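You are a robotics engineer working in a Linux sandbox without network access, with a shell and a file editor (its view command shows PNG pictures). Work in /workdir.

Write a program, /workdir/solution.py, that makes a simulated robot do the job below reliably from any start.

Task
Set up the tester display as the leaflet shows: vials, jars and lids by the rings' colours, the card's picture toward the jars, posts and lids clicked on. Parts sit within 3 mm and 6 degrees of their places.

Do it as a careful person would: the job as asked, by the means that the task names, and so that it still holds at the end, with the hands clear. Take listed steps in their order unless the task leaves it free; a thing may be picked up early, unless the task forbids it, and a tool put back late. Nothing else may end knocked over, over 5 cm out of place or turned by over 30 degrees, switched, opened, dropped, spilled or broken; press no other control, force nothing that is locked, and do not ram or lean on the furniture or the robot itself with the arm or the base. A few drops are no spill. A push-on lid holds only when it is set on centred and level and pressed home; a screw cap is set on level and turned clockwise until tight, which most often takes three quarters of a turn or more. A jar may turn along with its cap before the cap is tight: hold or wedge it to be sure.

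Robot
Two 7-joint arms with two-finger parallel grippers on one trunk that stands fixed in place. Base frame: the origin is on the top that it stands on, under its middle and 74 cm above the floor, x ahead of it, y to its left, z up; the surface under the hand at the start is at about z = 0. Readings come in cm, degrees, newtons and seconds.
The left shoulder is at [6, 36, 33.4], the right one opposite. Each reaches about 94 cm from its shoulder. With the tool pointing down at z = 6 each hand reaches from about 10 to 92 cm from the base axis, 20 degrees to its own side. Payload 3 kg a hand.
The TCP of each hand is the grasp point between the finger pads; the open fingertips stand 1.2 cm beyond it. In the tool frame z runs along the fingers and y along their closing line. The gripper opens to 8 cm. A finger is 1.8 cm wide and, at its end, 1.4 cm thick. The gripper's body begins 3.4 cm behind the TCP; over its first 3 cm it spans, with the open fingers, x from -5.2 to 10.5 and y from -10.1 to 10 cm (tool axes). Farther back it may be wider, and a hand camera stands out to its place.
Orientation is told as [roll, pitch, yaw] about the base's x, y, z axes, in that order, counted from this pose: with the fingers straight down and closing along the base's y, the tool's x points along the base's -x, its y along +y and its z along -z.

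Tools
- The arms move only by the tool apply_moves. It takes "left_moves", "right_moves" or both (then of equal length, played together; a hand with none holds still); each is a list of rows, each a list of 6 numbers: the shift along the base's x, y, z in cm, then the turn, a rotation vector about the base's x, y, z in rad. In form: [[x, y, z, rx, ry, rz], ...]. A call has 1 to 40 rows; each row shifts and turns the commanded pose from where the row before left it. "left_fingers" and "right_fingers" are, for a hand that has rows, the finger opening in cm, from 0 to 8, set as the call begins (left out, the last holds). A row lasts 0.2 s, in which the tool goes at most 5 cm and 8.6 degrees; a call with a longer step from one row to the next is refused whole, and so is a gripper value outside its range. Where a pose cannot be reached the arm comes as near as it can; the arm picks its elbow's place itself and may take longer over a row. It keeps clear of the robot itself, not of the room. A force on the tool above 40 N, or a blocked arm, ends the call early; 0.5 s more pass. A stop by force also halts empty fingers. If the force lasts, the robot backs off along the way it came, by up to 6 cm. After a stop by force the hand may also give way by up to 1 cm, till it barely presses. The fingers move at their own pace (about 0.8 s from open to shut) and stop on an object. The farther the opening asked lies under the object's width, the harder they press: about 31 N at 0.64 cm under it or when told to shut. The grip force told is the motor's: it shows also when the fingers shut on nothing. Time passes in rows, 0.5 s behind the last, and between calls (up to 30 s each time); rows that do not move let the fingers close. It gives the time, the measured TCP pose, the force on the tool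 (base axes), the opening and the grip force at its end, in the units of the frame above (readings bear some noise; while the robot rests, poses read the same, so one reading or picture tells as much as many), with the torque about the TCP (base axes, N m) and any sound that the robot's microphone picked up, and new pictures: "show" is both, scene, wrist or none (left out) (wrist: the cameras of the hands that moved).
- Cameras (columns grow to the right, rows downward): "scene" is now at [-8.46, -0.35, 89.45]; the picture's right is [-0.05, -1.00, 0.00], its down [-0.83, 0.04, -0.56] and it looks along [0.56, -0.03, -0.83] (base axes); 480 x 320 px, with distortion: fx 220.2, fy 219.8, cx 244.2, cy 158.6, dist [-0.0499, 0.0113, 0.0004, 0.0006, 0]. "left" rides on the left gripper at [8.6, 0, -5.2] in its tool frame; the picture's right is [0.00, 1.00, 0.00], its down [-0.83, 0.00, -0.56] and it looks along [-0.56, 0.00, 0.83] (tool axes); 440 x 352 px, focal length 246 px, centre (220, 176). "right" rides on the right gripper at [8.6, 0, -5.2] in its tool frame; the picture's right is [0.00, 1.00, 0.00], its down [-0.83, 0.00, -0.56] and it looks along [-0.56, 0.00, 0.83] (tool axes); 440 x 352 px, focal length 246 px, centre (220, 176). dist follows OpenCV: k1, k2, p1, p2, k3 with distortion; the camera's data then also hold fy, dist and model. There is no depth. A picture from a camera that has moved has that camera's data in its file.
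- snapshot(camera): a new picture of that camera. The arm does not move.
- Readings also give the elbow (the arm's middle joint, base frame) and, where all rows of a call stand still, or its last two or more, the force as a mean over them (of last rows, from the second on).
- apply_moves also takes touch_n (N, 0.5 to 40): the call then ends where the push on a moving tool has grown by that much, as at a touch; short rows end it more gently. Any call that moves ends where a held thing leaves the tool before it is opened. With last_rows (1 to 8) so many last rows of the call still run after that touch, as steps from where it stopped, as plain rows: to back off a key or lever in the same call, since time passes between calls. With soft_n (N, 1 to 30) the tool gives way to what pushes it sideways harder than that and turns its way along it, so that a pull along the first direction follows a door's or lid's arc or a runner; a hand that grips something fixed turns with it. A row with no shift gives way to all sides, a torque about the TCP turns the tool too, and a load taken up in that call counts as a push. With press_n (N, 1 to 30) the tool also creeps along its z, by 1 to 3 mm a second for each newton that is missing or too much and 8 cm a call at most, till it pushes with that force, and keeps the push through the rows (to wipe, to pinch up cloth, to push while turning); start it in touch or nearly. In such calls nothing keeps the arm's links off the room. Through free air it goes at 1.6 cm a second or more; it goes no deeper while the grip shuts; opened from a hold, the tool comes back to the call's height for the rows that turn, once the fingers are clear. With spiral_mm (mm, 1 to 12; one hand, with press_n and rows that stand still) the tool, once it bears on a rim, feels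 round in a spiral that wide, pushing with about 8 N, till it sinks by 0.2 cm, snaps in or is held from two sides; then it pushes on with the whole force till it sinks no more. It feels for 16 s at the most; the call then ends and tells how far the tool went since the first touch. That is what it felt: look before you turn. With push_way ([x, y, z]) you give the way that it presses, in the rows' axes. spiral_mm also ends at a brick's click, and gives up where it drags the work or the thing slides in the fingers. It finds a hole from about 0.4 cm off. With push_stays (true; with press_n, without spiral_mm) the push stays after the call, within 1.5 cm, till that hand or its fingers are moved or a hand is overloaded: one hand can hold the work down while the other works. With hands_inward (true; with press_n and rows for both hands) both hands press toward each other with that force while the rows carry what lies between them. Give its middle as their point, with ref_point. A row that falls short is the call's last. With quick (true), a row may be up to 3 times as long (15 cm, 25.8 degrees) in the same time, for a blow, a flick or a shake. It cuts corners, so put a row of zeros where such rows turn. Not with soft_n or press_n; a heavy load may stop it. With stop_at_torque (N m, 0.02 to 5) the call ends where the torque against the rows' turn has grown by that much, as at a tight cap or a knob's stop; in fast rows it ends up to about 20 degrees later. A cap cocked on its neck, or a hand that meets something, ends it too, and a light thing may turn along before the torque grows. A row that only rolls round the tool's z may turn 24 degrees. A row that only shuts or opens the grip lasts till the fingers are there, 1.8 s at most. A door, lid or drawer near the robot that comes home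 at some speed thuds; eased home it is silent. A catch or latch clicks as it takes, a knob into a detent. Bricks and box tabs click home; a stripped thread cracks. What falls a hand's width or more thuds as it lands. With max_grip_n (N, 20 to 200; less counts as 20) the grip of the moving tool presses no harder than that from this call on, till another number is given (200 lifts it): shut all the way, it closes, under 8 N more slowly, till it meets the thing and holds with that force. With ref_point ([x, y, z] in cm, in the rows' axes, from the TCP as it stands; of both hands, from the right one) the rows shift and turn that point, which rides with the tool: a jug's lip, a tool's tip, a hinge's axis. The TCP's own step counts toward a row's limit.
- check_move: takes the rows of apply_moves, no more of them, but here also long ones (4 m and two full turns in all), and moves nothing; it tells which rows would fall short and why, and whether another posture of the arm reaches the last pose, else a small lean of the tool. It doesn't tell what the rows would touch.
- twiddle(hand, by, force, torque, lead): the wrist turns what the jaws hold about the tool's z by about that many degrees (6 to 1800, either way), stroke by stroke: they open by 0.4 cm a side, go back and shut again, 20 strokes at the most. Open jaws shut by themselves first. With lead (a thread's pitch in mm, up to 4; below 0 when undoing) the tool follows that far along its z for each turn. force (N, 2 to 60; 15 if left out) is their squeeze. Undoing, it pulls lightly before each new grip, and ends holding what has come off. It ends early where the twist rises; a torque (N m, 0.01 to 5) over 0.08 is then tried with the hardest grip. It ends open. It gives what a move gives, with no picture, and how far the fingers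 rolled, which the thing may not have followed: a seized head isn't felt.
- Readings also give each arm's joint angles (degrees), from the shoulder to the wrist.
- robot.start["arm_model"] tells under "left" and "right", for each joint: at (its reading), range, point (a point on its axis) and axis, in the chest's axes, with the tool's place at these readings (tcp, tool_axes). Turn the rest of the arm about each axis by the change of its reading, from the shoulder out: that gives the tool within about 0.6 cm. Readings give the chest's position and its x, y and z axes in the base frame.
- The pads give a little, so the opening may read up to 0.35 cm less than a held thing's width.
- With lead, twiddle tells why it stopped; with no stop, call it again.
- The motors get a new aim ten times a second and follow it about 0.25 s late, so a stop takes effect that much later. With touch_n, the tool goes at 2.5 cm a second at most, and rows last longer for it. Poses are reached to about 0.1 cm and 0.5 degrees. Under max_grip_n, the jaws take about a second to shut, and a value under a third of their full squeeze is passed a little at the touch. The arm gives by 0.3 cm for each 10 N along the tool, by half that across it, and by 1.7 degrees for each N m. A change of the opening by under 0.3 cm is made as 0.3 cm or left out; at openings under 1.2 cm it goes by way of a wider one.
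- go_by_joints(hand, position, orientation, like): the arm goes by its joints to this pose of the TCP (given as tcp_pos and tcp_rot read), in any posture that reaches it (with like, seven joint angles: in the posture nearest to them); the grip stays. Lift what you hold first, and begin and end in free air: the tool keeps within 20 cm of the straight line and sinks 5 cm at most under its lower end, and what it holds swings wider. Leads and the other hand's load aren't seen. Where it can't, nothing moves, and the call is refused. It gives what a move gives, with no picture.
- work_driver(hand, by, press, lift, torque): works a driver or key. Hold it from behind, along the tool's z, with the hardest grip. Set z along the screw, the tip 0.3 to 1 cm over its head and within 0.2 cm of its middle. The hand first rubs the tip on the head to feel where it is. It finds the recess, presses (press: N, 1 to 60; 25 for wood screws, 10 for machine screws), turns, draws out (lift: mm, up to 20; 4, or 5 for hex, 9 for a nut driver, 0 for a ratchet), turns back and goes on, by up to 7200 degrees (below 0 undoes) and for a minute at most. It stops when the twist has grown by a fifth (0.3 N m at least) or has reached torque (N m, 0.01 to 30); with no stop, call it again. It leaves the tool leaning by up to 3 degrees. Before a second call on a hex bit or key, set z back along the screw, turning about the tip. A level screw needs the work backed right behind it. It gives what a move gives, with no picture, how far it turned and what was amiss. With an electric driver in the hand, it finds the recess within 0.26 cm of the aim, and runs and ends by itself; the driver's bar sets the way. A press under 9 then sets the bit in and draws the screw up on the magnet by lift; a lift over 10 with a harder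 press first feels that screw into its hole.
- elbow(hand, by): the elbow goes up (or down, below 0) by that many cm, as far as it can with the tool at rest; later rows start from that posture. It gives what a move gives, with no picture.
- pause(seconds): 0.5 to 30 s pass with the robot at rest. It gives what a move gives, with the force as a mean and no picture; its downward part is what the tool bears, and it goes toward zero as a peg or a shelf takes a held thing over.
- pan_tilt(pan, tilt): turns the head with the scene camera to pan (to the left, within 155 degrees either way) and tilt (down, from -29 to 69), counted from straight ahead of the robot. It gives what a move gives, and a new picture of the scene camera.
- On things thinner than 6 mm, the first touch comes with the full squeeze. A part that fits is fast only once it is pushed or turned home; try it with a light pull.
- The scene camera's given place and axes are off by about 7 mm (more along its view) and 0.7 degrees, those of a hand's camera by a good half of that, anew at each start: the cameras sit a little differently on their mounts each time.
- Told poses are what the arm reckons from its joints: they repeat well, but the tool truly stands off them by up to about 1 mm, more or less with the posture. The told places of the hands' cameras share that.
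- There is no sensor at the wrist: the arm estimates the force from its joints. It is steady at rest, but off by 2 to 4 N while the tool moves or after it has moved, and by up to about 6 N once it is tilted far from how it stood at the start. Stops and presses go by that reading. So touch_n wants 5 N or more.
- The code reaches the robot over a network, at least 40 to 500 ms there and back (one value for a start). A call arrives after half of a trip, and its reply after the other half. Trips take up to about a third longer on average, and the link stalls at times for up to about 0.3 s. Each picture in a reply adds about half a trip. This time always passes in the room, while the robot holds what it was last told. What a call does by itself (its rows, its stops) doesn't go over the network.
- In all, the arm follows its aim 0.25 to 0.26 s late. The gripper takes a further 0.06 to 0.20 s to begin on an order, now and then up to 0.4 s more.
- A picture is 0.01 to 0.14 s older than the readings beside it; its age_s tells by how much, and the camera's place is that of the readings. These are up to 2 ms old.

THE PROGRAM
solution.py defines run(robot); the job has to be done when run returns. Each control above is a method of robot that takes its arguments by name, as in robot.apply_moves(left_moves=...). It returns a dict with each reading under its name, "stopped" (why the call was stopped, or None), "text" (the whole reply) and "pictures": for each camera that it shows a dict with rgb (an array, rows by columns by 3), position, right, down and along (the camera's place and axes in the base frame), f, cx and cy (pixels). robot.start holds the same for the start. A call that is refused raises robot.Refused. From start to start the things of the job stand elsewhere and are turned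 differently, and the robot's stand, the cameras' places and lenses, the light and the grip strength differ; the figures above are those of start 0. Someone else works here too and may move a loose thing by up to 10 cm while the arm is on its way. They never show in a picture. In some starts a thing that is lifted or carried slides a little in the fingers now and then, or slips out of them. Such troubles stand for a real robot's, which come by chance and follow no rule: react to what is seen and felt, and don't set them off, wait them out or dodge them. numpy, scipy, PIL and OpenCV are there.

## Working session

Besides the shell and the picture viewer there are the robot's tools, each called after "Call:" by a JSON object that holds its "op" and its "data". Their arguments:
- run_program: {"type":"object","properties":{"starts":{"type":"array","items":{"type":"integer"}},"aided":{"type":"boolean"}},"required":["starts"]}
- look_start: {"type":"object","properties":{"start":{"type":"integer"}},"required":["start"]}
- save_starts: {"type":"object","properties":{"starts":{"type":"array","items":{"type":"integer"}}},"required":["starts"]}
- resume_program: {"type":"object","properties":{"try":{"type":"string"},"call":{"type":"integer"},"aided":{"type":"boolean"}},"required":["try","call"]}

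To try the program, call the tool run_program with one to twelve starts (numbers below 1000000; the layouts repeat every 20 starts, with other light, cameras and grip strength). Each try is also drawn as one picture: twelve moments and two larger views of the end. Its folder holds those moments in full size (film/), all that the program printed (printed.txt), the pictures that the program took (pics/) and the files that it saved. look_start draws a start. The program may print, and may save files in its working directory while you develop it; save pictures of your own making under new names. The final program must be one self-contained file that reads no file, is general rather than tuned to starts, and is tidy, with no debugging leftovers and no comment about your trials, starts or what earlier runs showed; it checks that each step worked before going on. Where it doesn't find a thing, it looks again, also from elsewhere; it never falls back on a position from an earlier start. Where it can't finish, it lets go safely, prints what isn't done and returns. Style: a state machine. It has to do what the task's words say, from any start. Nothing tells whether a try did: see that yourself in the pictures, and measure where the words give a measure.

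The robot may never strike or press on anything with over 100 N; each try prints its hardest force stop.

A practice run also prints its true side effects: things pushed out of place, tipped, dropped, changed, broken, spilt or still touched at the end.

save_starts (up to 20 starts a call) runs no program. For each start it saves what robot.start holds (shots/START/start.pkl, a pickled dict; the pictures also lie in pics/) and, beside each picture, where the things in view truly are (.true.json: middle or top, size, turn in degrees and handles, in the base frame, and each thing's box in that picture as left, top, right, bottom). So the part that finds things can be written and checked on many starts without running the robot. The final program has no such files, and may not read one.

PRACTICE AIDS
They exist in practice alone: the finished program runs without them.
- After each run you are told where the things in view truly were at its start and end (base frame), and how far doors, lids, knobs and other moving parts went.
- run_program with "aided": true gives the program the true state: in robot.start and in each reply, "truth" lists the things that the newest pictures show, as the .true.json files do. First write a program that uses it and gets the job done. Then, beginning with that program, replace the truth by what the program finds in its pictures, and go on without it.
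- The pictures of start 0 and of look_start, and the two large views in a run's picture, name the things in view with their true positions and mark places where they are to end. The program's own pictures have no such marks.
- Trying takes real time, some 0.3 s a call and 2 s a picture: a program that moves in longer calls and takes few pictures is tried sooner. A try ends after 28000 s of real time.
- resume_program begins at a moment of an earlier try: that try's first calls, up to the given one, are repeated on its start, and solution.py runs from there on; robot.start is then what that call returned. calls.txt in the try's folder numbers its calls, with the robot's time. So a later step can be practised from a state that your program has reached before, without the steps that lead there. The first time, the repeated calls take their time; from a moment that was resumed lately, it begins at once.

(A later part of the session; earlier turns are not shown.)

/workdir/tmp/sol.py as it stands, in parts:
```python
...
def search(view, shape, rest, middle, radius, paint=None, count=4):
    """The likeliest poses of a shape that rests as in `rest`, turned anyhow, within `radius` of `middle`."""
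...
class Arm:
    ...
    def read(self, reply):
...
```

View /workdir/tmp/a.png

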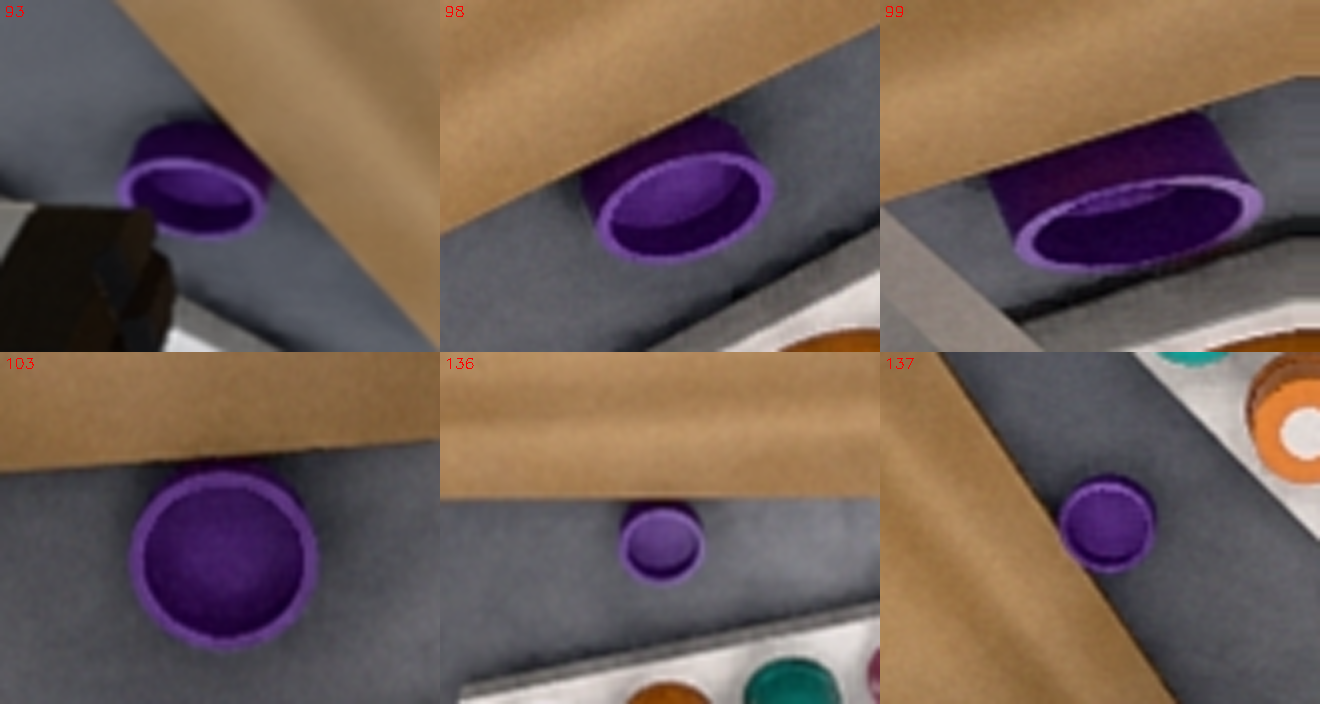

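```bash
cd /workdir; python3 - <<'E'
import glob,re
for d in sorted(glob.glob('runs/0[12][0-9]_*')+glob.glob('runs/03*')):
    try: L=open(d+'/log.txt').read().split('\n')
    except: continue
    for i,l in enumerate(L):
        if 'TROUBLE' in l and ('left the tool' in l or 'slipped out' in l or 'practice drop' in l):
            m=re.search(r'TROUBLE (\w+) ((?:\w+ )?(?:post|riser|card|vial|jar|lid))',l); th=m.group(2)
            nxt=''
            for k in L[i+1:]:
                mm=re.search(r'(find|match) \d+ '+th+r' q(\S+) v\S+ (\(.*\) y\S+ t\S+)',k)
                if mm and float(mm.group(2))>0.6: nxt=mm.group(2)+' '+mm.group(3); break
            print(d[5:],l[1:4],m.group(1),th,'FORCED' if 'practice' in l else '',nxt)
E
ls runs | wc -l; sed -n 1,140p dev/p1_geom.py
```

```text
015_start11 280 carry orange jar  0.91 (52.16,15.53,1.75) y-91.6 t1.1
016_start24 210 carry orange vial  0.88 (56.73,-28.79,1.08) y22.8 t91.9
016_start37 391 carry pink lid  0.96 (37.91,33.17,-0.15) y-0.5 t3.4
017_start13 255 carry purple jar  0.89 (52.24,27.47,0.61) y0.0 t0.5
017_start13 307 grasp pink jar  0.88 (57.86,27.48,1.76) y-149.3 t1.9
017_start24 335 carry purple lid  1.00 (45.69,4.80,0.73) y87.1 t34.4
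021_start58  65 carry post  0.96 (11.28,18.74,0.20) y132.8 t0.2
023_start25 413 carry teal lid  1.00 (39.67,29.88,0.41) y0.2 t0.3
025_start26  73 carry post FORCED 0.78 (54.28,34.44,0.47) y64.6 t0.4
025_start26 126 carry post FORCED 0.93 (41.03,45.26,0.35) y90.4 t0.3
025_start26 172 carry riser FORCED 0.84 (48.30,-15.09,0.75) y61.9 t1.4
025_start26 244 carry pink vial FORCED 0.77 (52.69,-20.78,0.93) y-4.2 t22.4
025_start26 298 carry orange vial FORCED 0.89 (54.00,-7.62,0.25) y-0.1 t0.6
025_start26 336 carry purple vial FORCED 0.95 (58.95,-24.60,1.23) y-136.7 t91.5
025_start26 385 carry teal vial FORCED 0.98 (69.55,-35.14,1.10) y-157.7 t90.5
025_start26 442 carry purple jar FORCED 0.68 (47.89,26.71,2.55) y-130.0 t93.4
025_start26 480 carry teal jar FORCED 0.88 (67.39,32.65,0.52) y0.5 t1.4
025_start26 538 carry pink jar FORCED 0.84 (62.26,22.90,0.67) y0.5 t2.0
025_start26 583 carry orange jar FORCED 0.86 (52.73,22.56,0.44) y-1.1 t1.3
025_start27  75 carry post FORCED 0.95 (51.48,9.24,1.77) y171.1 t90.3
025_start27 146 carry post FORCED 0.71 (40.51,21.91,1.65) y34.0 t70.3
025_start28  73 carry post FORCED 0.93 (50.43,31.88,0.44) y88.3 t0.1
025_start28 115 carry post FORCED 0.95 (40.51,34.92,0.25) y88.7 t0.3
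025_start28 162 carry riser FORCED 0.87 (43.54,-25.50,0.67) y76.3 t0.2
025_start28 234 carry pink vial FORCED 0.94 (64.34,-32.16,0.93) y-155.0 t91.6
025_start28 252 carry orange vial FORCED 0.88 (66.70,-25.07,0.23) y-0.1 t1.1
025_start28 311 carry purple vial FORCED 0.94 (66.98,-34.68,1.01) y-175.6 t84.7
025_start28 350 carry teal vial FORCED 0.90 (55.90,-48.30,1.06) y16.8 t92.4
025_start28 412 carry purple jar FORCED 0.91 (54.61,22.40,0.52) y0.2 t0.9
025_start28 451 carry orange jar FORCED 0.87 (51.25,16.75,0.53) y1.1 t0.5
025_start28 493 carry pink jar FORCED 0.92 (58.20,15.84,0.64) y2.6 t0.6
025_start28 532 carry teal jar FORCED 1.00 (58.84,22.35,0.75) y0.2 t0.4
025_start28 549 carry teal jar  0.93 (57.30,17.06,0.69) y0.3 t2.5
025_start28 588 carry purple lid FORCED 0.97 (46.50,11.03,0.84) y76.9 t34.2
025_start28 632 carry orange lid FORCED 0.81 (46.73,12.94,2.56) y-63.2 t78.2
025_start28 671 carry pink lid FORCED 0.63 (51.00,-13.77,5.49) y92.8 t63.9
025_start28 857 carry teal lid FORCED 0.91 (38.95,16.75,0.55) y1.2 t0.3
025_start30  72 carry post FORCED 0.88 (56.37,20.07,0.42) y91.5 t0.8
025_start30 114 carry post FORCED 0.90 (48.72,24.26,0.43) y117.2 t0.6
025_start30 162 carry riser FORCED 0.88 (46.12,-29.28,0.68) y73.8 t0.2
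025_start30 234 carry teal vial FORCED 0.83 (52.85,-34.95,0.40) y-1.1 t1.1
025_start30 273 carry purple vial FORCED 0.91 (64.19,-24.66,1.17) y-153.6 t91.9
025_start30 315 carry pink vial FORCED 0.73 (67.46,-27.53,0.02) y-0.0 t0.9
025_start30 374 carry orange vial FORCED 0.92 (60.56,-18.79,1.36) y92.8 t91.5
025_start30 414 carry purple jar FORCED 0.87 (54.15,25.12,0.55) y0.5 t0.6
025_start30 453 carry orange jar FORCED 0.88 (52.49,4.72,1.92) y-0.5 t13.4
025_start30 495 carry teal jar FORCED 0.92 (67.22,22.71,0.27) y-0.1 t0.2
025_start30 545 carry pink jar FORCED 0.85 (58.08,14.84,2.15) y-80.5 t89.8
026_start21  77 carry post FORCED 0.85 (54.42,25.24,0.22) y69.2 t0.6
026_start21 120 carry post FORCED 1.00 (42.36,34.44,0.75) y91.4 t87.6
026_start23  73 carry post FORCED 0.97 (53.50,25.64,1.50) y66.8 t89.5
026_start23 119 carry post FORCED 0.94 (42.50,18.04,0.14) y114.4 t0.4
026_start26  73 carry post FORCED 0.89 (52.70,42.97,0.33) y84.2 t0.6
026_start26 117 carry post FORCED 0.89 (41.71,40.27,0.30) y102.7 t0.1
026_start27  75 carry post FORCED 0.99 (55.63,24.42,1.19) y69.9 t89.0
026_start27  94 carry post FORCED 0.91 (42.60,24.57,1.66) y-12.8 t90.7
027_start40  90 carry post  0.91 (41.32,35.53,0.37) y91.5 t0.4
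028_start42 184 grasp teal vial  0.86 (65.06,-33.35,0.96) y-179.4 t91.5
029_start53 221 carry pink vial  0.95 (68.54,-29.51,0.90) y150.6 t91.7
029_start53 465 carry purple lid  0.98 (54.72,23.14,0.60) y-0.2 t0.7
029_start54  72 carry post  0.93 (48.89,15.50,1.68) y118.2 t89.1
029_start55 297 carry teal jar  0.95 (59.38,37.77,0.57) y0.1 t0.8
030_start63 296 grasp pink jar  0.98 (58.75,13.13,0.61) y-0.0 t0.5
030_start67 122 grasp riser  0.91 (42.55,-34.28,0.82) y-84.0 t2.5
030_start67 368 carry purple lid  0.73 (45.43,5.64,5.35) y-132.9 t64.4
97
"""Sets up the tester display in the leaflet's order: posts, riser, card, vials, jars, lids.

Lengths are in cm and angles in degrees. A pose is a 4 x 4 matrix in the base frame. A part's
own frame has its origin in the middle of its underside, z up and x along its length.
"""
from copy import copy
from dataclasses import dataclass
from functools import cache, cached_property
from itertools import product

import cv2
import numpy as np
from scipy.optimize import least_squares, linear_sum_assignment
from scipy.spatial.transform import Rotation

# ------------------------------------------------------------------------------------ poses

UP = np.array([0.0, 0.0, 1.0])
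TOOL_DOWN = np.diag([-1.0, 1.0, -1.0])


def turn(axis, degrees):
    return Rotation.from_euler(axis, degrees, degrees=True).as_matrix()


def pose_of(position=(0, 0, 0), axes=None):
    pose = np.eye(4)
    pose[:3, 3] = position
    if axes is not None:
        pose[:3, :3] = axes
    return pose


def upright(x, y, z, yaw=0.0):
    return pose_of((x, y, z), turn("z", yaw))


def inverse(pose):
    axes = pose[:3, :3].T
    return pose_of(-axes @ pose[:3, 3], axes)


def apply(pose, points):
    return np.asarray(points, float) @ pose[:3, :3].T + pose[:3, 3]


def shifted(pose, shift):
    return pose_of(pose[:3, 3] + shift, pose[:3, :3])


def raised(pose, height):
    return shifted(pose, (height - pose[2, 3]) * UP)


def nudged(pose, twist):
    """The pose shifted by twist[:3] and turned about its origin by twist[3:] (radians)."""
    return pose_of(pose[:3, 3] + twist[:3], cv2.Rodrigues(np.array(twist[3:], float))[0] @ pose[:3, :3])


def twist_between(start, end):
    spin = Rotation.from_matrix(end[:3, :3] @ start[:3, :3].T).as_rotvec()
    return np.concatenate([end[:3, 3] - start[:3, 3], spin])


def covariance_of(spreads, axes=np.eye(3)):
    """The covariance of a twist from its spreads: three shifts and three turns (degrees) along `axes`."""
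    frame = np.kron(np.eye(2), axes)
    return frame @ np.diag(np.square([*spreads[:3], *np.radians(spreads[3:])])) @ frame.T


def yaw_of(pose):
    return float(np.degrees(np.arctan2(pose[1, 0], pose[0, 0])))


def tilt_of(pose):
    return float(np.degrees(np.arccos(np.clip(pose[2, 2], -1, 1))))


def wrap(angle, period=360.0):
    return (angle + period / 2) % period - period / 2


def unit(vectors):
    vectors = np.asarray(vectors, float)
    return vectors / np.maximum(np.linalg.norm(vectors, axis=-1, keepdims=True), 1e-9)


def tool_axes(heading, lean=0.0):
    """Fingers down, the camera looking toward `heading`, the hand leaning to the camera's side."""
    return turn("z", heading) @ turn("y", -lean) @ TOOL_DOWN


# ----------------------------------------------------------------------------------- solids


class Box:
    def __init__(self, paint, x, y, z):
        self.paint = paint
        self.low, self.high = np.array([x, y, z], float).T
        self.middle, self.half = (self.low + self.high) / 2, (self.high - self.low) / 2

    def hit(self, eye, rays):
        """How far along each ray the solid is met (inf if not), and the axis of the face met."""
        safe = np.where(np.abs(rays) < 1e-9, 1e-9, rays)
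        first, second = (self.low - eye) / safe, (self.high - eye) / safe
        entries = np.minimum(first, second)
        near, far = entries.max(axis=1), np.maximum(first, second).min(axis=1)
        return np.where((near < far) & (near > 0), near, np.inf), entries.argmax(axis=1)

    def distance(self, points):
        beyond = np.abs(points - self.middle) - self.half
        return np.linalg.norm(np.maximum(beyond, 0), axis=-1) + np.minimum(beyond.max(axis=-1), 0)

    def edges(self, eye, spacing):
        """Points along the lines that may show in a picture, and the lines' directions."""
        points, tangents = [], []
        for axis in range(3):
            along = spread(self.half[axis], spacing)
            for first in (-1, 1):
                for second in (-1, 1):
                    corner = self.middle + np.roll([0, first, second], axis) * self.half
                    points.append(corner + np.outer(along, np.eye(3)[axis]))
                    tangents.append(np.tile(np.eye(3)[axis], (len(along), 1)))
        return np.vstack(points), np.vstack(tangents)


class Tube:
    """An upright cylinder, hollow if it has a bore."""

    def __init__(self, paint, radius, z, bore=0.0, at=(0.0, 0.0)):
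        self.paint, self.radius, self.bore = paint, radius, bore
        self.low, self.high = np.array([*np.subtract(at, radius), z[0]]), np.array([*np.add(at, radius), z[1]])
        self.middle, self.half = (self.low + self.high) / 2, (self.high - self.low) / 2

    def hit(self, eye, rays):
        eye = eye - self.middle
        square = np.maximum((rays[:, :2] ** 2).sum(axis=1), 1e-12)
        closest = -(rays[:, :2] @ eye[:2]) / square
        miss = eye[:2] @ eye[:2] - square * closest ** 2
        hits = []
```

```bash
cd /workdir; python3 - <<'E'
import glob,re
import numpy as np
res=[]
for d in sorted(glob.glob('runs/02[1-9]_*')+glob.glob('runs/03*')):
    L=open(d+'/log.txt').read().split('\n')
    st=None
    for i,l in enumerate(L):
        if ' res [' in l:
            v=np.array([float(x) for x in l.split('res [')[1].strip(' ]').split()]); res.append((np.linalg.norm(v[:3]),np.linalg.norm(v[3:]),d))
        if '== insert' in l: st=l.split('== insert')[1].strip()
        if 'spiral_mm' in l and 'apply' in l:
            g=lambda s:[np.array(eval(x)) for x in re.findall(r'\[-?\d+\.\d+, -?\d+\.\d+, -?\d+\.\d+\]',s)[:2]]
            a,b=g(L[i-1]),g(l)
            print(d[5:],l[1:4],st,(b[0]-a[0]).round(2),(b[1]-a[1]).round(1), [k for k in L[i+1:i+5] if '==' in k or '!!' in k][0][18:90])
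res.sort(reverse=True); print(len(res)); print([(round(a,2),round(b,2),d[5:]) for a,b,d in res[:14]])
E
sed -n 140,260p dev/p1_geom.py
```

```text
        hits = []
        for radius, side in ((self.radius, -1), (self.bore, 1)):
            reach = closest + side * np.sqrt(np.maximum(radius ** 2 - miss, 0) / square)
            met = (miss < radius ** 2 - 1e-9) & (np.abs(eye[2] + reach * rays[:, 2]) <= self.half[2])
            hits.append(np.where(met & (reach > 0), reach, np.inf))
        rise = np.where(np.abs(rays[:, 2]) < 1e-9, 1e-9, rays[:, 2])
        reach = (-np.sign(rise) * self.half[2] - eye[2]) / rise
        off = np.linalg.norm(eye[:2] + reach[:, None] * rays[:, :2], axis=1)
        hits.append(np.where((off <= self.radius) & (off >= self.bore) & (reach > 0), reach, np.inf))
        return np.min(hits, axis=0), np.where(np.argmin(hits, axis=0) == 2, 2, 0)

    def distance(self, points):
        offset = points - self.middle
        beyond = np.stack([np.linalg.norm(offset[..., :2], axis=-1) - self.radius,
                           np.abs(offset[..., 2]) - self.half[2]], axis=-1)
        return np.linalg.norm(np.maximum(beyond, 0), axis=-1) + np.minimum(beyond.max(axis=-1), 0)

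    def edges(self, eye, spacing):
        points, tangents = [], []
        for radius in (self.radius, self.bore) if self.bore else (self.radius,):
            angle = np.linspace(0, 2 * np.pi, max(10, int(2 * np.pi * radius / spacing)), endpoint=False)
            outward = np.stack([np.cos(angle), np.sin(angle), 0 * angle], axis=1)
            for side in (-1, 1):
                points.append(self.middle + radius * outward + side * self.half[2] * UP)
                tangents.append(np.cross(UP, outward))
        toward = (eye - self.middle)[:2]
        if np.hypot(*toward) > self.radius:
            along = spread(self.half[2], spacing)
            for side in (-1, 1):
                angle = np.arctan2(toward[1], toward[0]) + side * np.arccos(self.radius / np.hypot(*toward))
                flank = self.middle + self.radius * np.array([np.cos(angle), np.sin(angle), 0])
                points.append(flank + np.outer(along, UP))
                tangents.append(np.tile(UP, (len(along), 1)))
        return np.vstack(points), np.vstack(tangents)


class Slanted:
    """A solid that is set at a pose of its own within its body."""

    def __init__(self, solid, pose):
        self.solid, self.pose, self.back, self.paint = solid, pose, inverse(pose), solid.paint

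    def hit(self, eye, rays):
        return self.solid.hit(apply(self.back, eye), rays @ self.pose[:3, :3])

    def distance(self, points):
        return self.solid.distance(apply(self.back, points))

    def edges(self, eye, spacing):
        points, tangents = self.solid.edges(apply(self.back, eye), spacing)
        return apply(self.pose, points), tangents @ self.pose[:3, :3].T


def spread(half, spacing):
    count = max(1, int(round(2 * half / spacing)))
    return ((np.arange(count) + 0.5) / count * 2 - 1) * half


class Shape:
    """A rigid body made of solids.

    `symmetry` is the turn about z that maps it onto itself (0: any).
    """

    def __init__(self, solids, symmetry=360):
        self.solids, self.symmetry = solids, symmetry
        self.skin = self.edges(np.array([50.0, 0, 0]), 0.5)[0]
        self.middle = (self.skin.min(axis=0) + self.skin.max(axis=0)) / 2
        self.half = self.skin.max(axis=0) - self.middle
        self.radius = np.linalg.norm(self.half)
        self.templates = {}

    @cached_property
    def core(self):
        """The first solid alone: the one on which other things rest."""
        return Shape(self.solids[:1], min(self.symmetry, 180))

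    def edges(self, eye, spacing):
        points, tangents = zip(*(solid.edges(eye, spacing) for solid in self.solids))
        return np.vstack(points), np.vstack(tangents)

    def cast(self, eye, rays):
        """Per ray: how far the body is, which solid is met (-1: none), and the axis of the face met."""
        reach, face = np.array([solid.hit(eye, rays) for solid in self.solids]).transpose(1, 0, 2)
        index, each = reach.argmin(axis=0), np.arange(len(rays))
        return reach[index, each], np.where(np.isfinite(reach[index, each]), index, -1), face[index, each]

    def distance(self, points):
        return min(solid.distance(points).min() for solid in self.solids)

    def nearest_alike(self, pose, other):
        """Of the poses that look just like `pose`, the one that is nearest to `other`."""
        axes = pose[:3, :3].T @ other[:3, :3]
        spin = np.degrees(np.arctan2(axes[1, 0] - axes[0, 1], axes[0, 0] + axes[1, 1]))
        return pose @ upright(0, 0, 0, spin - wrap(spin, self.symmetry) if self.symmetry else spin)

    def separation(self, pose, other):
        """How far any point of the body moves at most between two poses."""
        moves = apply(self.nearest_alike(pose, other), self.skin) - apply(other, self.skin)
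        return np.linalg.norm(moves, axis=1).max()


def gap_between(shape, pose, other, other_pose, enough=4.0):
    """The clearance between two bodies, exact only where it is less than `enough`."""
    gap = enough
    for first, second, relative in ((shape, other, inverse(other_pose) @ pose),
                                    (other, shape, inverse(pose) @ other_pose)):
        if np.linalg.norm(apply(relative, first.middle) - second.middle) > first.radius + second.radius + enough:
            break
        points = apply(relative, first.skin)
        points = points[np.all(np.abs(points - second.middle) < second.half + enough, axis=1)]
        if len(points):
            gap = min(gap, second.distance(points))
    return gapTraceback (most recent call last):
  File "<stdin>", line 5, in <module>
FileNotFoundError: [Errno 2] No such file or directory: 'runs/022_start38/log.txt'
```

```bash
cd /workdir; cat > tmp/sp.py <<'E'
import glob,re,os
import numpy as np
res=[]
for d in sorted(glob.glob('runs/02[1-9]_*')+glob.glob('runs/03*')):
    if not os.path.exists(d+'/log.txt'): continue
    L=open(d+'/log.txt').read().split('\n')
    st=None
    for i,l in enumerate(L):
        if ' res [' in l:
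            v=np.array([float(x) for x in l.split('res [')[1].strip(' ]').split()]); res.append((np.linalg.norm(v[:3]),np.linalg.norm(v[3:]),d))
        if '== insert' in l: st=l.split('== insert')[1].strip()
        if 'spiral_mm' in l and 'apply' in l:
            g=lambda s:[np.array(eval(x)) for x in re.findall(r'\[-?\d+\.\d+, -?\d+\.\d+, -?\d+\.\d+\]',s)[:2]]
            a,b=g(L[i-1]),g(l)
            print(d[5:],l[1:4],st,(b[0]-a[0]).round(2),(b[1]-a[1]).round(1), [k for k in L[i+1:i+5] if '==' in k or '!!' in k][0][18:90])
res.sort(reverse=True); print(len(res)); print([(round(float(a),2),round(float(b),2),d[5:]) for a,b,d in res[:14]])
E
python3 tmp/sp.py; grep -c "== insert" runs/030*/log.txt | head -3; grep -h "release card" runs/02[7-9]*/log.txt runs/030*/log.txt | cut -c18-80 | tr '\n' ';'; grep -h -A4 "== grasp" runs/02[7-9]*/log.txt runs/030*/log.txt | grep "apply . [34]  " | sed 's/.*F \[\([^]]*\)\].*/\1/' | awk -F, '{print $3}' | sort -g | awk '{a[NR]=$1} END{print a[1],a[2],a[3],a[4],a[5],a[int(NR/2)],a[NR],NR}'
```

```text
023_start78 115 post [-0.09  0.17 -0.9 ] [-0.1 -0.3  0. ]  == press post h0.47 off [-0.09  0.16]
025_start26 281 pink vial [-0.1  -0.08 -1.14] [ 0.2 -0.1 -0.1]  == release pink vial h-0.10 off [-0.08 -0.06]
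025_start26 362 purple vial [-0.09 -0.09 -1.15] [ 0.1  0.  -0.2]  == release purple vial h0.12 off [-0.16 -0.16]
025_start28 476 orange jar [-0.54  0.25 -0.56] [0.3 0.3 2.5]  == release orange jar h-0.01 off [-0.77  0.21]
026_start23 144 post [-0.15  0.19 -0.99] [-1.1 -0.3 -1.1]  == press post h-0.16 off [-0.19  0.28]
026_start27 163 post [-0.04  0.07 -0.84] [ 0.9 -1.1 -0.7]  == press post h0.20 off [-0.04  0.21]
027_start40 447 orange lid [ 0.04  0.19 -0.41] [-0.3 -0.4 -0.4]  == press orange lid h0.16 off [0.13 0.15]
027_start41 103 post [-0.21  0.17 -0.84] [ 0.4 -0.5  0. ]  == press post h0.05 off [-0.2   0.14]
027_start41 182 pink vial [-0.11 -0.07 -1.02] [0.  0.1 0. ]  == release pink vial h-0.10 off [-0.15 -0.03]
027_start41 395 pink lid [ 0.1  -0.1  -0.57] [-0.3 -0.5  0.1]  == press pink lid h0.17 off [ 0.12 -0.06]
027_start46 102 post [ 0.11 -0.17 -0.89] [0.7 0.3 0.1]  == press post h-0.09 off [ 0.08 -0.04]
027_start46 183 pink vial [-0.09 -0.12 -1.12] [-0.2 -0.2  0. ]  == release pink vial h-0.07 off [-0.05 -0.08]
027_start46 250 teal vial [-0.1  -0.04 -1.11] [0.1 0.4 0. ]  == release teal vial h-0.08 off [-0.08 -0.05]
027_start46 315 orange jar [-0.35 -0.05 -0.53] [0.3 0.3 1.1]  == release orange jar h-0.03 off [-0.29 -0.11]
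027_start48 263 orange vial [-0.29 -0.05 -1.  ] [-0.4  0.5  1.3]  == release orange vial h-0.07 off [-0.27 -0.13]
027_start48 349 teal jar [-0.23  0.11 -0.46] [-0.1  0.8  0.1]  == release teal jar h0.01 off [-0.19  0.08]
027_start48 371 purple lid [ 0.38  0.27 -0.46] [ 0.6  0.2 -0.5]  == press purple lid h0.33 off [0.37 0.2 ]
027_start50 135 riser [-0.25  0.11 -0.41] [-0.4  0.2 -0.9]  !! TROUBLE insert riser it stands on the rim of its seat
027_start50 369 purple lid [-0.1   0.1  -0.56] [-1.4 -0.7  0.2]  == press purple lid h0.17 off [-0.06  0.09]
027_start51 185 pink vial [-0.33 -0.43 -0.93] [-0.6  0.9  0. ]  == release pink vial h-0.04 off [-0.29 -0.37]
027_start51 208 purple vial [ 0.   -0.03 -1.04] [-0.3  0.1  0. ]  == release purple vial h-0.05 off [-0.03 -0.02]
027_start51 424 teal lid [-0.18  0.19 -0.52] [ 1.  -0.5 -0.2]  == press teal lid h0.19 off [-0.12  0.08]
027_start57  75 post [-0.32  0.06 -0.87] [-0.1 -0.4  0. ]  == press post h0.04 off [-0.26  0.12]
027_start57 349 teal lid [-0.01 -0.37 -0.44] [ 0.1 -1.2  0.2]  == press teal lid h0.23 off [-0.02 -0.33]
027_start57 374 pink lid [-0.1  -0.23 -0.38] [-0.6 -0.3  0.4]  == press pink lid h0.15 off [-0.03 -0.21]
027_start57 423 orange lid [-0.02  0.01 -0.6 ] [-0.1 -0.3 -0.1]  == press orange lid h0.03 off [0.04 0.03]
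028_start42 411 pink lid [ 0.01  0.12 -0.49] [ 0.1 -0.3 -0.1]  == press pink lid h0.23 off [0.07 0.08]
028_start42 463 teal lid [-0.14  0.13 -0.56] [ 0.  -0.3  0. ]  == press teal lid h0.09 off [-0.02  0.11]
028_start43 412 pink lid [ 0.16 -0.24 -0.49] [-1.   0.4  0.3]  == press pink lid h0.25 off [ 0.15 -0.25]
028_start43 439 orange lid [-0.37  0.14 -0.38] [ 1.1 -0.6  0. ]  == press orange lid h0.28 off [-0.26  0.1 ]
028_start44 217 pink vial [-0.07 -0.04 -0.99] [ 0.4 -0.3 -0.2]  == release pink vial h-0.05 off [-0.07 -0.04]
028_start44 394 teal lid [ 0.1   0.25 -0.48] [ 0.4 -0.9  0. ]  == press teal lid h0.19 off [0.12 0.17]
028_start45 184 pink vial [-0.14 -0.02 -1.12] [ 0.5 -0.3 -0.1]  == release pink vial h-0.04 off [-0.11 -0.04]
028_start45 377 purple lid [-0.03  0.1  -0.48] [ 0.4 -0.7  0.4]  == press purple lid h0.26 off [-0.02  0.05]
028_start49 197 purple vial [-0.12 -0.07 -1.08] [-0.4 -0.2  0. ]  == release purple vial h-0.05 off [-0.08  0.02]
028_start49 393 teal lid [ 0.    0.15 -0.57] [ 0.1  0.3 -1.2]  == press teal lid h0.13 off [-0.03  0.15]
029_start52 107 post [-0.07  0.15 -1.02] [-0.3 -0.2  0. ]  == press post h0.02 off [-0.07  0.05]
029_start53 331 purple jar [-0.12 -0.02 -0.56] [-0.1 -0.1  0.5]  == release purple jar h-0.04 off [-0.15  0.01]
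029_start54 101 post [-0.04 -0.17 -0.88] [1.  0.3 0.8]  == press post h0.44 off [-0.03 -0.22]
029_start54 270 teal vial [-0.11 -0.1  -1.11] [ 0.   0.  -0.1]  == release teal vial h-0.04 off [-0.13 -0.07]
029_start54 361 teal jar [-0.31  0.03 -0.51] [0.2 0.4 0. ]  == release teal jar h-0.04 off [-0.32  0.03]
029_start54 411 pink lid [ 0.04 -0.23 -0.49] [-0.5  0.2  0.7]  == press pink lid h0.19 off [ 0.12 -0.19]
029_start54 439 teal lid [ 0.04  0.3  -0.32] [ 0.6  0.  -0.2]  == press teal lid h0.15 off [0.09 0.28]
029_start54 468 purple lid [-0.21  0.17 -0.37] [0.5 0.8 0.1]  == press purple lid h0.23 off [-0.1   0.11]
029_start55 210 purple vial [ 0.   -0.05 -0.97] [0.  0.1 0.1]  == release purple vial h-0.05 off [ 0.02 -0.07]
029_start55 258 teal vial [-0.09 -0.34 -0.96] [-0.2  0.8  1.3]  == release teal vial h-0.04 off [-0.11 -0.29]
029_start55 323 teal jar [-0.3   0.01 -0.48] [0.  0.1 0.3]  == release teal jar h-0.01 off [-0.26 -0.11]
029_start55 438 orange lid [ 0.    0.23 -0.55] [ 0.  -0.6 -0.1]  == press orange lid h0.20 off [0.08 0.18]
029_start56 210 pink vial [-0.46 -0.28 -0.95] [-0.3  0.4  0.3]  == release pink vial h-0.03 off [-0.69 -0.2 ]
029_start56 382 orange lid [ 0.    0.02 -0.5 ] [-0.4 -0.2  0. ]  == press orange lid h0.11 off [ 0.11 -0.08]
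029_start59 383 teal lid [ 0.11  0.09 -0.53] [ 1.  -0.5  0.1]  == press teal lid h0.27 off [-0.08  0.08]
029_start61 106 post [-0.29 -0.05 -0.88] [ 0.3 -0.5 -0.2]  == press post h0.09 off [-0.23  0.03]
029_start61 256 teal vial [-0.02 -0.12 -1.02] [ 0.2  0.  -0.1]  == release teal vial h-0.06 off [-0.04 -0.16]
029_start61 343 teal jar [-0.46  0.14 -0.43] [ 0.1 -0.1  1.3]  == release teal jar h0.05 off [-0.44  0.04]
029_start62 362 purple lid [-0.48  0.5  -0.31] [-0.5 -0.8 -0.2]  == press purple lid h0.31 off [-0.41  0.44]
029_start98 107 post [-0.07  0.19 -0.88] [ 0.6 -0.3 -0.2]  == press post h0.11 off [-0.12  0.21]
029_start98 380 teal lid [ 0.03 -0.19 -0.45] [ 0.5 -0.7 -0.1]  == press teal lid h0.18 off [-0.   -0.09]
029_start98 406 orange lid [-0.27  0.1  -0.39] [-0.2 -0.1 -0.1]  == press orange lid h0.23 off [-0.23  0.2 ]
029_start98 432 pink lid [-0.01 -0.02 -0.59] [ 0.1 -0.7 -0.2]  == press pink lid h0.07 off [ 0.   -0.01]
030_start52 369 purple lid [-0.24  0.1  -0.48] [ 0.9 -0.3  0.3]  == press purple lid h0.38 off [-0.28  0.13]
030_start52 400 teal lid [ 0.07  0.24 -0.51] [ 0.6 -0.8 -0.4]  == press teal lid h0.20 off [0.09 0.21]
030_start63 209 pink vial [-0.38 -0.61 -0.89] [0.6 0.9 0.6]  == release pink vial h0.03 off [-0.28 -0.55]
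030_start63 454 pink lid [ 0.27  0.12 -0.52] [-0.1 -0.1  0. ]  == press pink lid h0.34 off [0.25 0.11]
030_start64 209 pink vial [-0.33 -0.02 -0.93] [ 0.5  0.9 -0.2]  == release pink vial h-0.02 off [-0.27 -0.06]
030_start64 388 teal lid [ 0.27  0.07 -0.51] [-0.3 -0.9  0.2]  == press teal lid h0.25 off [0.26 0.06]
030_start65 368 orange lid [ 0.02  0.35 -0.53] [ 0.  -0.2 -0.2]  == press orange lid h0.23 off [0.03 0.27]
030_start65 416 pink lid [ 0.07  0.18 -0.57] [ 0.3 -0.5  0.1]  == press pink lid h0.23 off [0.13 0.16]
030_start66 239 purple vial [ 0.03 -0.08 -1.22] [0.1 0.  0. ]  == release purple vial h-0.10 off [-0.01 -0.01]
030_start66 391 teal lid [-0.11  0.   -0.55] [-0.1  0.5 -0.6]  == press teal lid h0.22 off [-0.09  0.  ]
030_start68 230 purple vial [-0.09 -0.1  -0.99] [-0.1  0.4  0. ]  == release purple vial h-0.03 off [-0.13 -0.06]
030_start68 317 pink jar [-0.41  0.13 -0.49] [0.1 0.3 0.7]  == release pink jar h0.02 off [-0.41  0.04]
030_start68 388 teal lid [ 0.09 -0.3  -0.49] [-1.   0.   0.9]  == press teal lid h0.22 off [ 0.2  -0.25]
030_start68 415 pink lid [ 0.12 -0.48 -0.41] [-0.8  0.   0.2]  == press pink lid h0.24 off [ 0.18 -0.37]
030_start69 108 post [-0.26  0.2  -0.9 ] [-0.9  0.   0.1]  == press post h0.13 off [-0.36  0.17]
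030_start69 168 card [ 0.11  0.61 -1.56] [-0.3 -9.  -4. ]  == release card h0.33 off [ 0.   -0.52]
030_start70 342 pink jar [ 0.25 -0.14 -0.61] [ 0.1 -1.2  0. ]  == release pink jar h-0.09 off [ 0.26 -0.15]
030_start71 217 purple vial [-0.03 -0.48 -1.07] [-0.2  0.2  0.7]  == release purple vial h-0.03 off [-0.01 -0.41]
030_start71 263 teal vial [-0.14 -0.05 -1.14] [ 0.5 -0.4 -0.1]  == release teal vial h-0.06 off [-0.05 -0.06]
030_start72 111 post [-0.2   0.11 -0.78] [-0.2  0.1  1. ]  == press post h0.02 off [-0.21  0.1 ]
030_start72 193 purple vial [-0.16 -0.49 -0.95] [-0.4  0.5  0.8]  == release purple vial h0.02 off [-0.28 -0.58]
030_start72 215 pink vial [-0.09 -0.09 -0.95] [0.  0.4 0. ]  == release pink vial h-0.02 off [-0.09 -0.09]
030_start72 261 teal vial [-0.13 -0.03 -1.01] [ 0.4  0.  -0.1]  == release teal vial h-0.04 off [-0.1  -0.12]
030_start72 393 orange lid [ 0.08  0.04 -0.54] [ 0.4 -0.3 -0.1]  == press orange lid h0.21 off [ 0.05 -0.01]
030_start73 358 purple lid [ 0.1   0.16 -0.49] [0.7 0.3 0.3]  == press purple lid h0.23 off [0.16 0.04]
400
[(3.38, 1.16, '030_start69'), (0.57, 0.5, '030_start69'), (0.39, 0.3, '030_start69'), (0.24, 0.08, '021_start58'), (0.24, 0.05, '021_start58'), (0.22, 0.16, '021_start58'), (0.13, 0.13, '030_start69'), (0.12, 0.23, '021_start58'), (0.1, 0.13, '029_start60'), (0.09, 0.11, '026_start26'), (0.09, 0.23, '027_start43'), (0.09, 0.06, '025_start28'), (0.08, 0.1, '030_start63'), (0.08, 0.25, '026_start26')]
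runs/030_start52/log.txt:16
runs/030_start63/log.txt:16
runs/030_start64/log.txt:16
] == release card h0.00 off [ 0.07 -0.01];] == release card h0.07 off [ 0.01 -0.06];] == release card h-0.00 off [ 0.   -0.06];] == release card h-0.02 off [ 0.1  -0.04];] == release card h0.06 off [ 0.   -0.07];] == release card h0.01 off [ 0.04 -0.09];] == release card h0.01 off [ 0.1  -0.07];] == release card h-0.03 off [0.03 0.03];] == release card h0.01 off [ 0.05 -0.06];] == release card h-0.02 off [ 0.02 -0.05];] == release card h0.06 off [ 0.04 -0.03];] == release card h0.04 off [ 0.06 -0.06];] == release card h0.06 off [ 0.06 -0.03];] == release card h0.01 off [-0.02  0.01];] == release card h0.03 off [ 0.01 -0.02];] == release card h0.01 off [-0.01 -0.03];] == release card h-0.09 off [ 0.07 -0.05];] == release card h0.03 off [-0.06 -0.02];] == release card h0.01 off [ 0.04 -0.07];] == release card h0.08 off [ 0.05 -0.06];] == release card h0.00 off [ 0.01 -0.01];] == release card h-0.02 off [ 0.08 -0.08];] == release card h0.02 off [ 0.06 -0.04];] == release card h0.01 off [0.03 0.01];] == release card h0.00 off [ 0.03 -0.05];] == release card h-0.03 off [0.06 0.01];] == release card h0.04 off [ 0.03 -0.08];] == release card h0.00 off [ 0.02 -0.04];] == release card h0.06 off [-0.01 -0.02];] == release card h0.04 off [0.03 0.01];] == release card h0.33 off [ 0.   -0.52];] == release card h-0.02 off [0.03 0.03];] == release card h-0.04 off [-0.06 -0.06];] == release card h0.05 off [ 0.05 -0.06];] == release card h0.03 off [ 0.02 -0.03];-10.2 -6.6 -5.0 -4.7 -4.4 -1.0 2.9 561
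```

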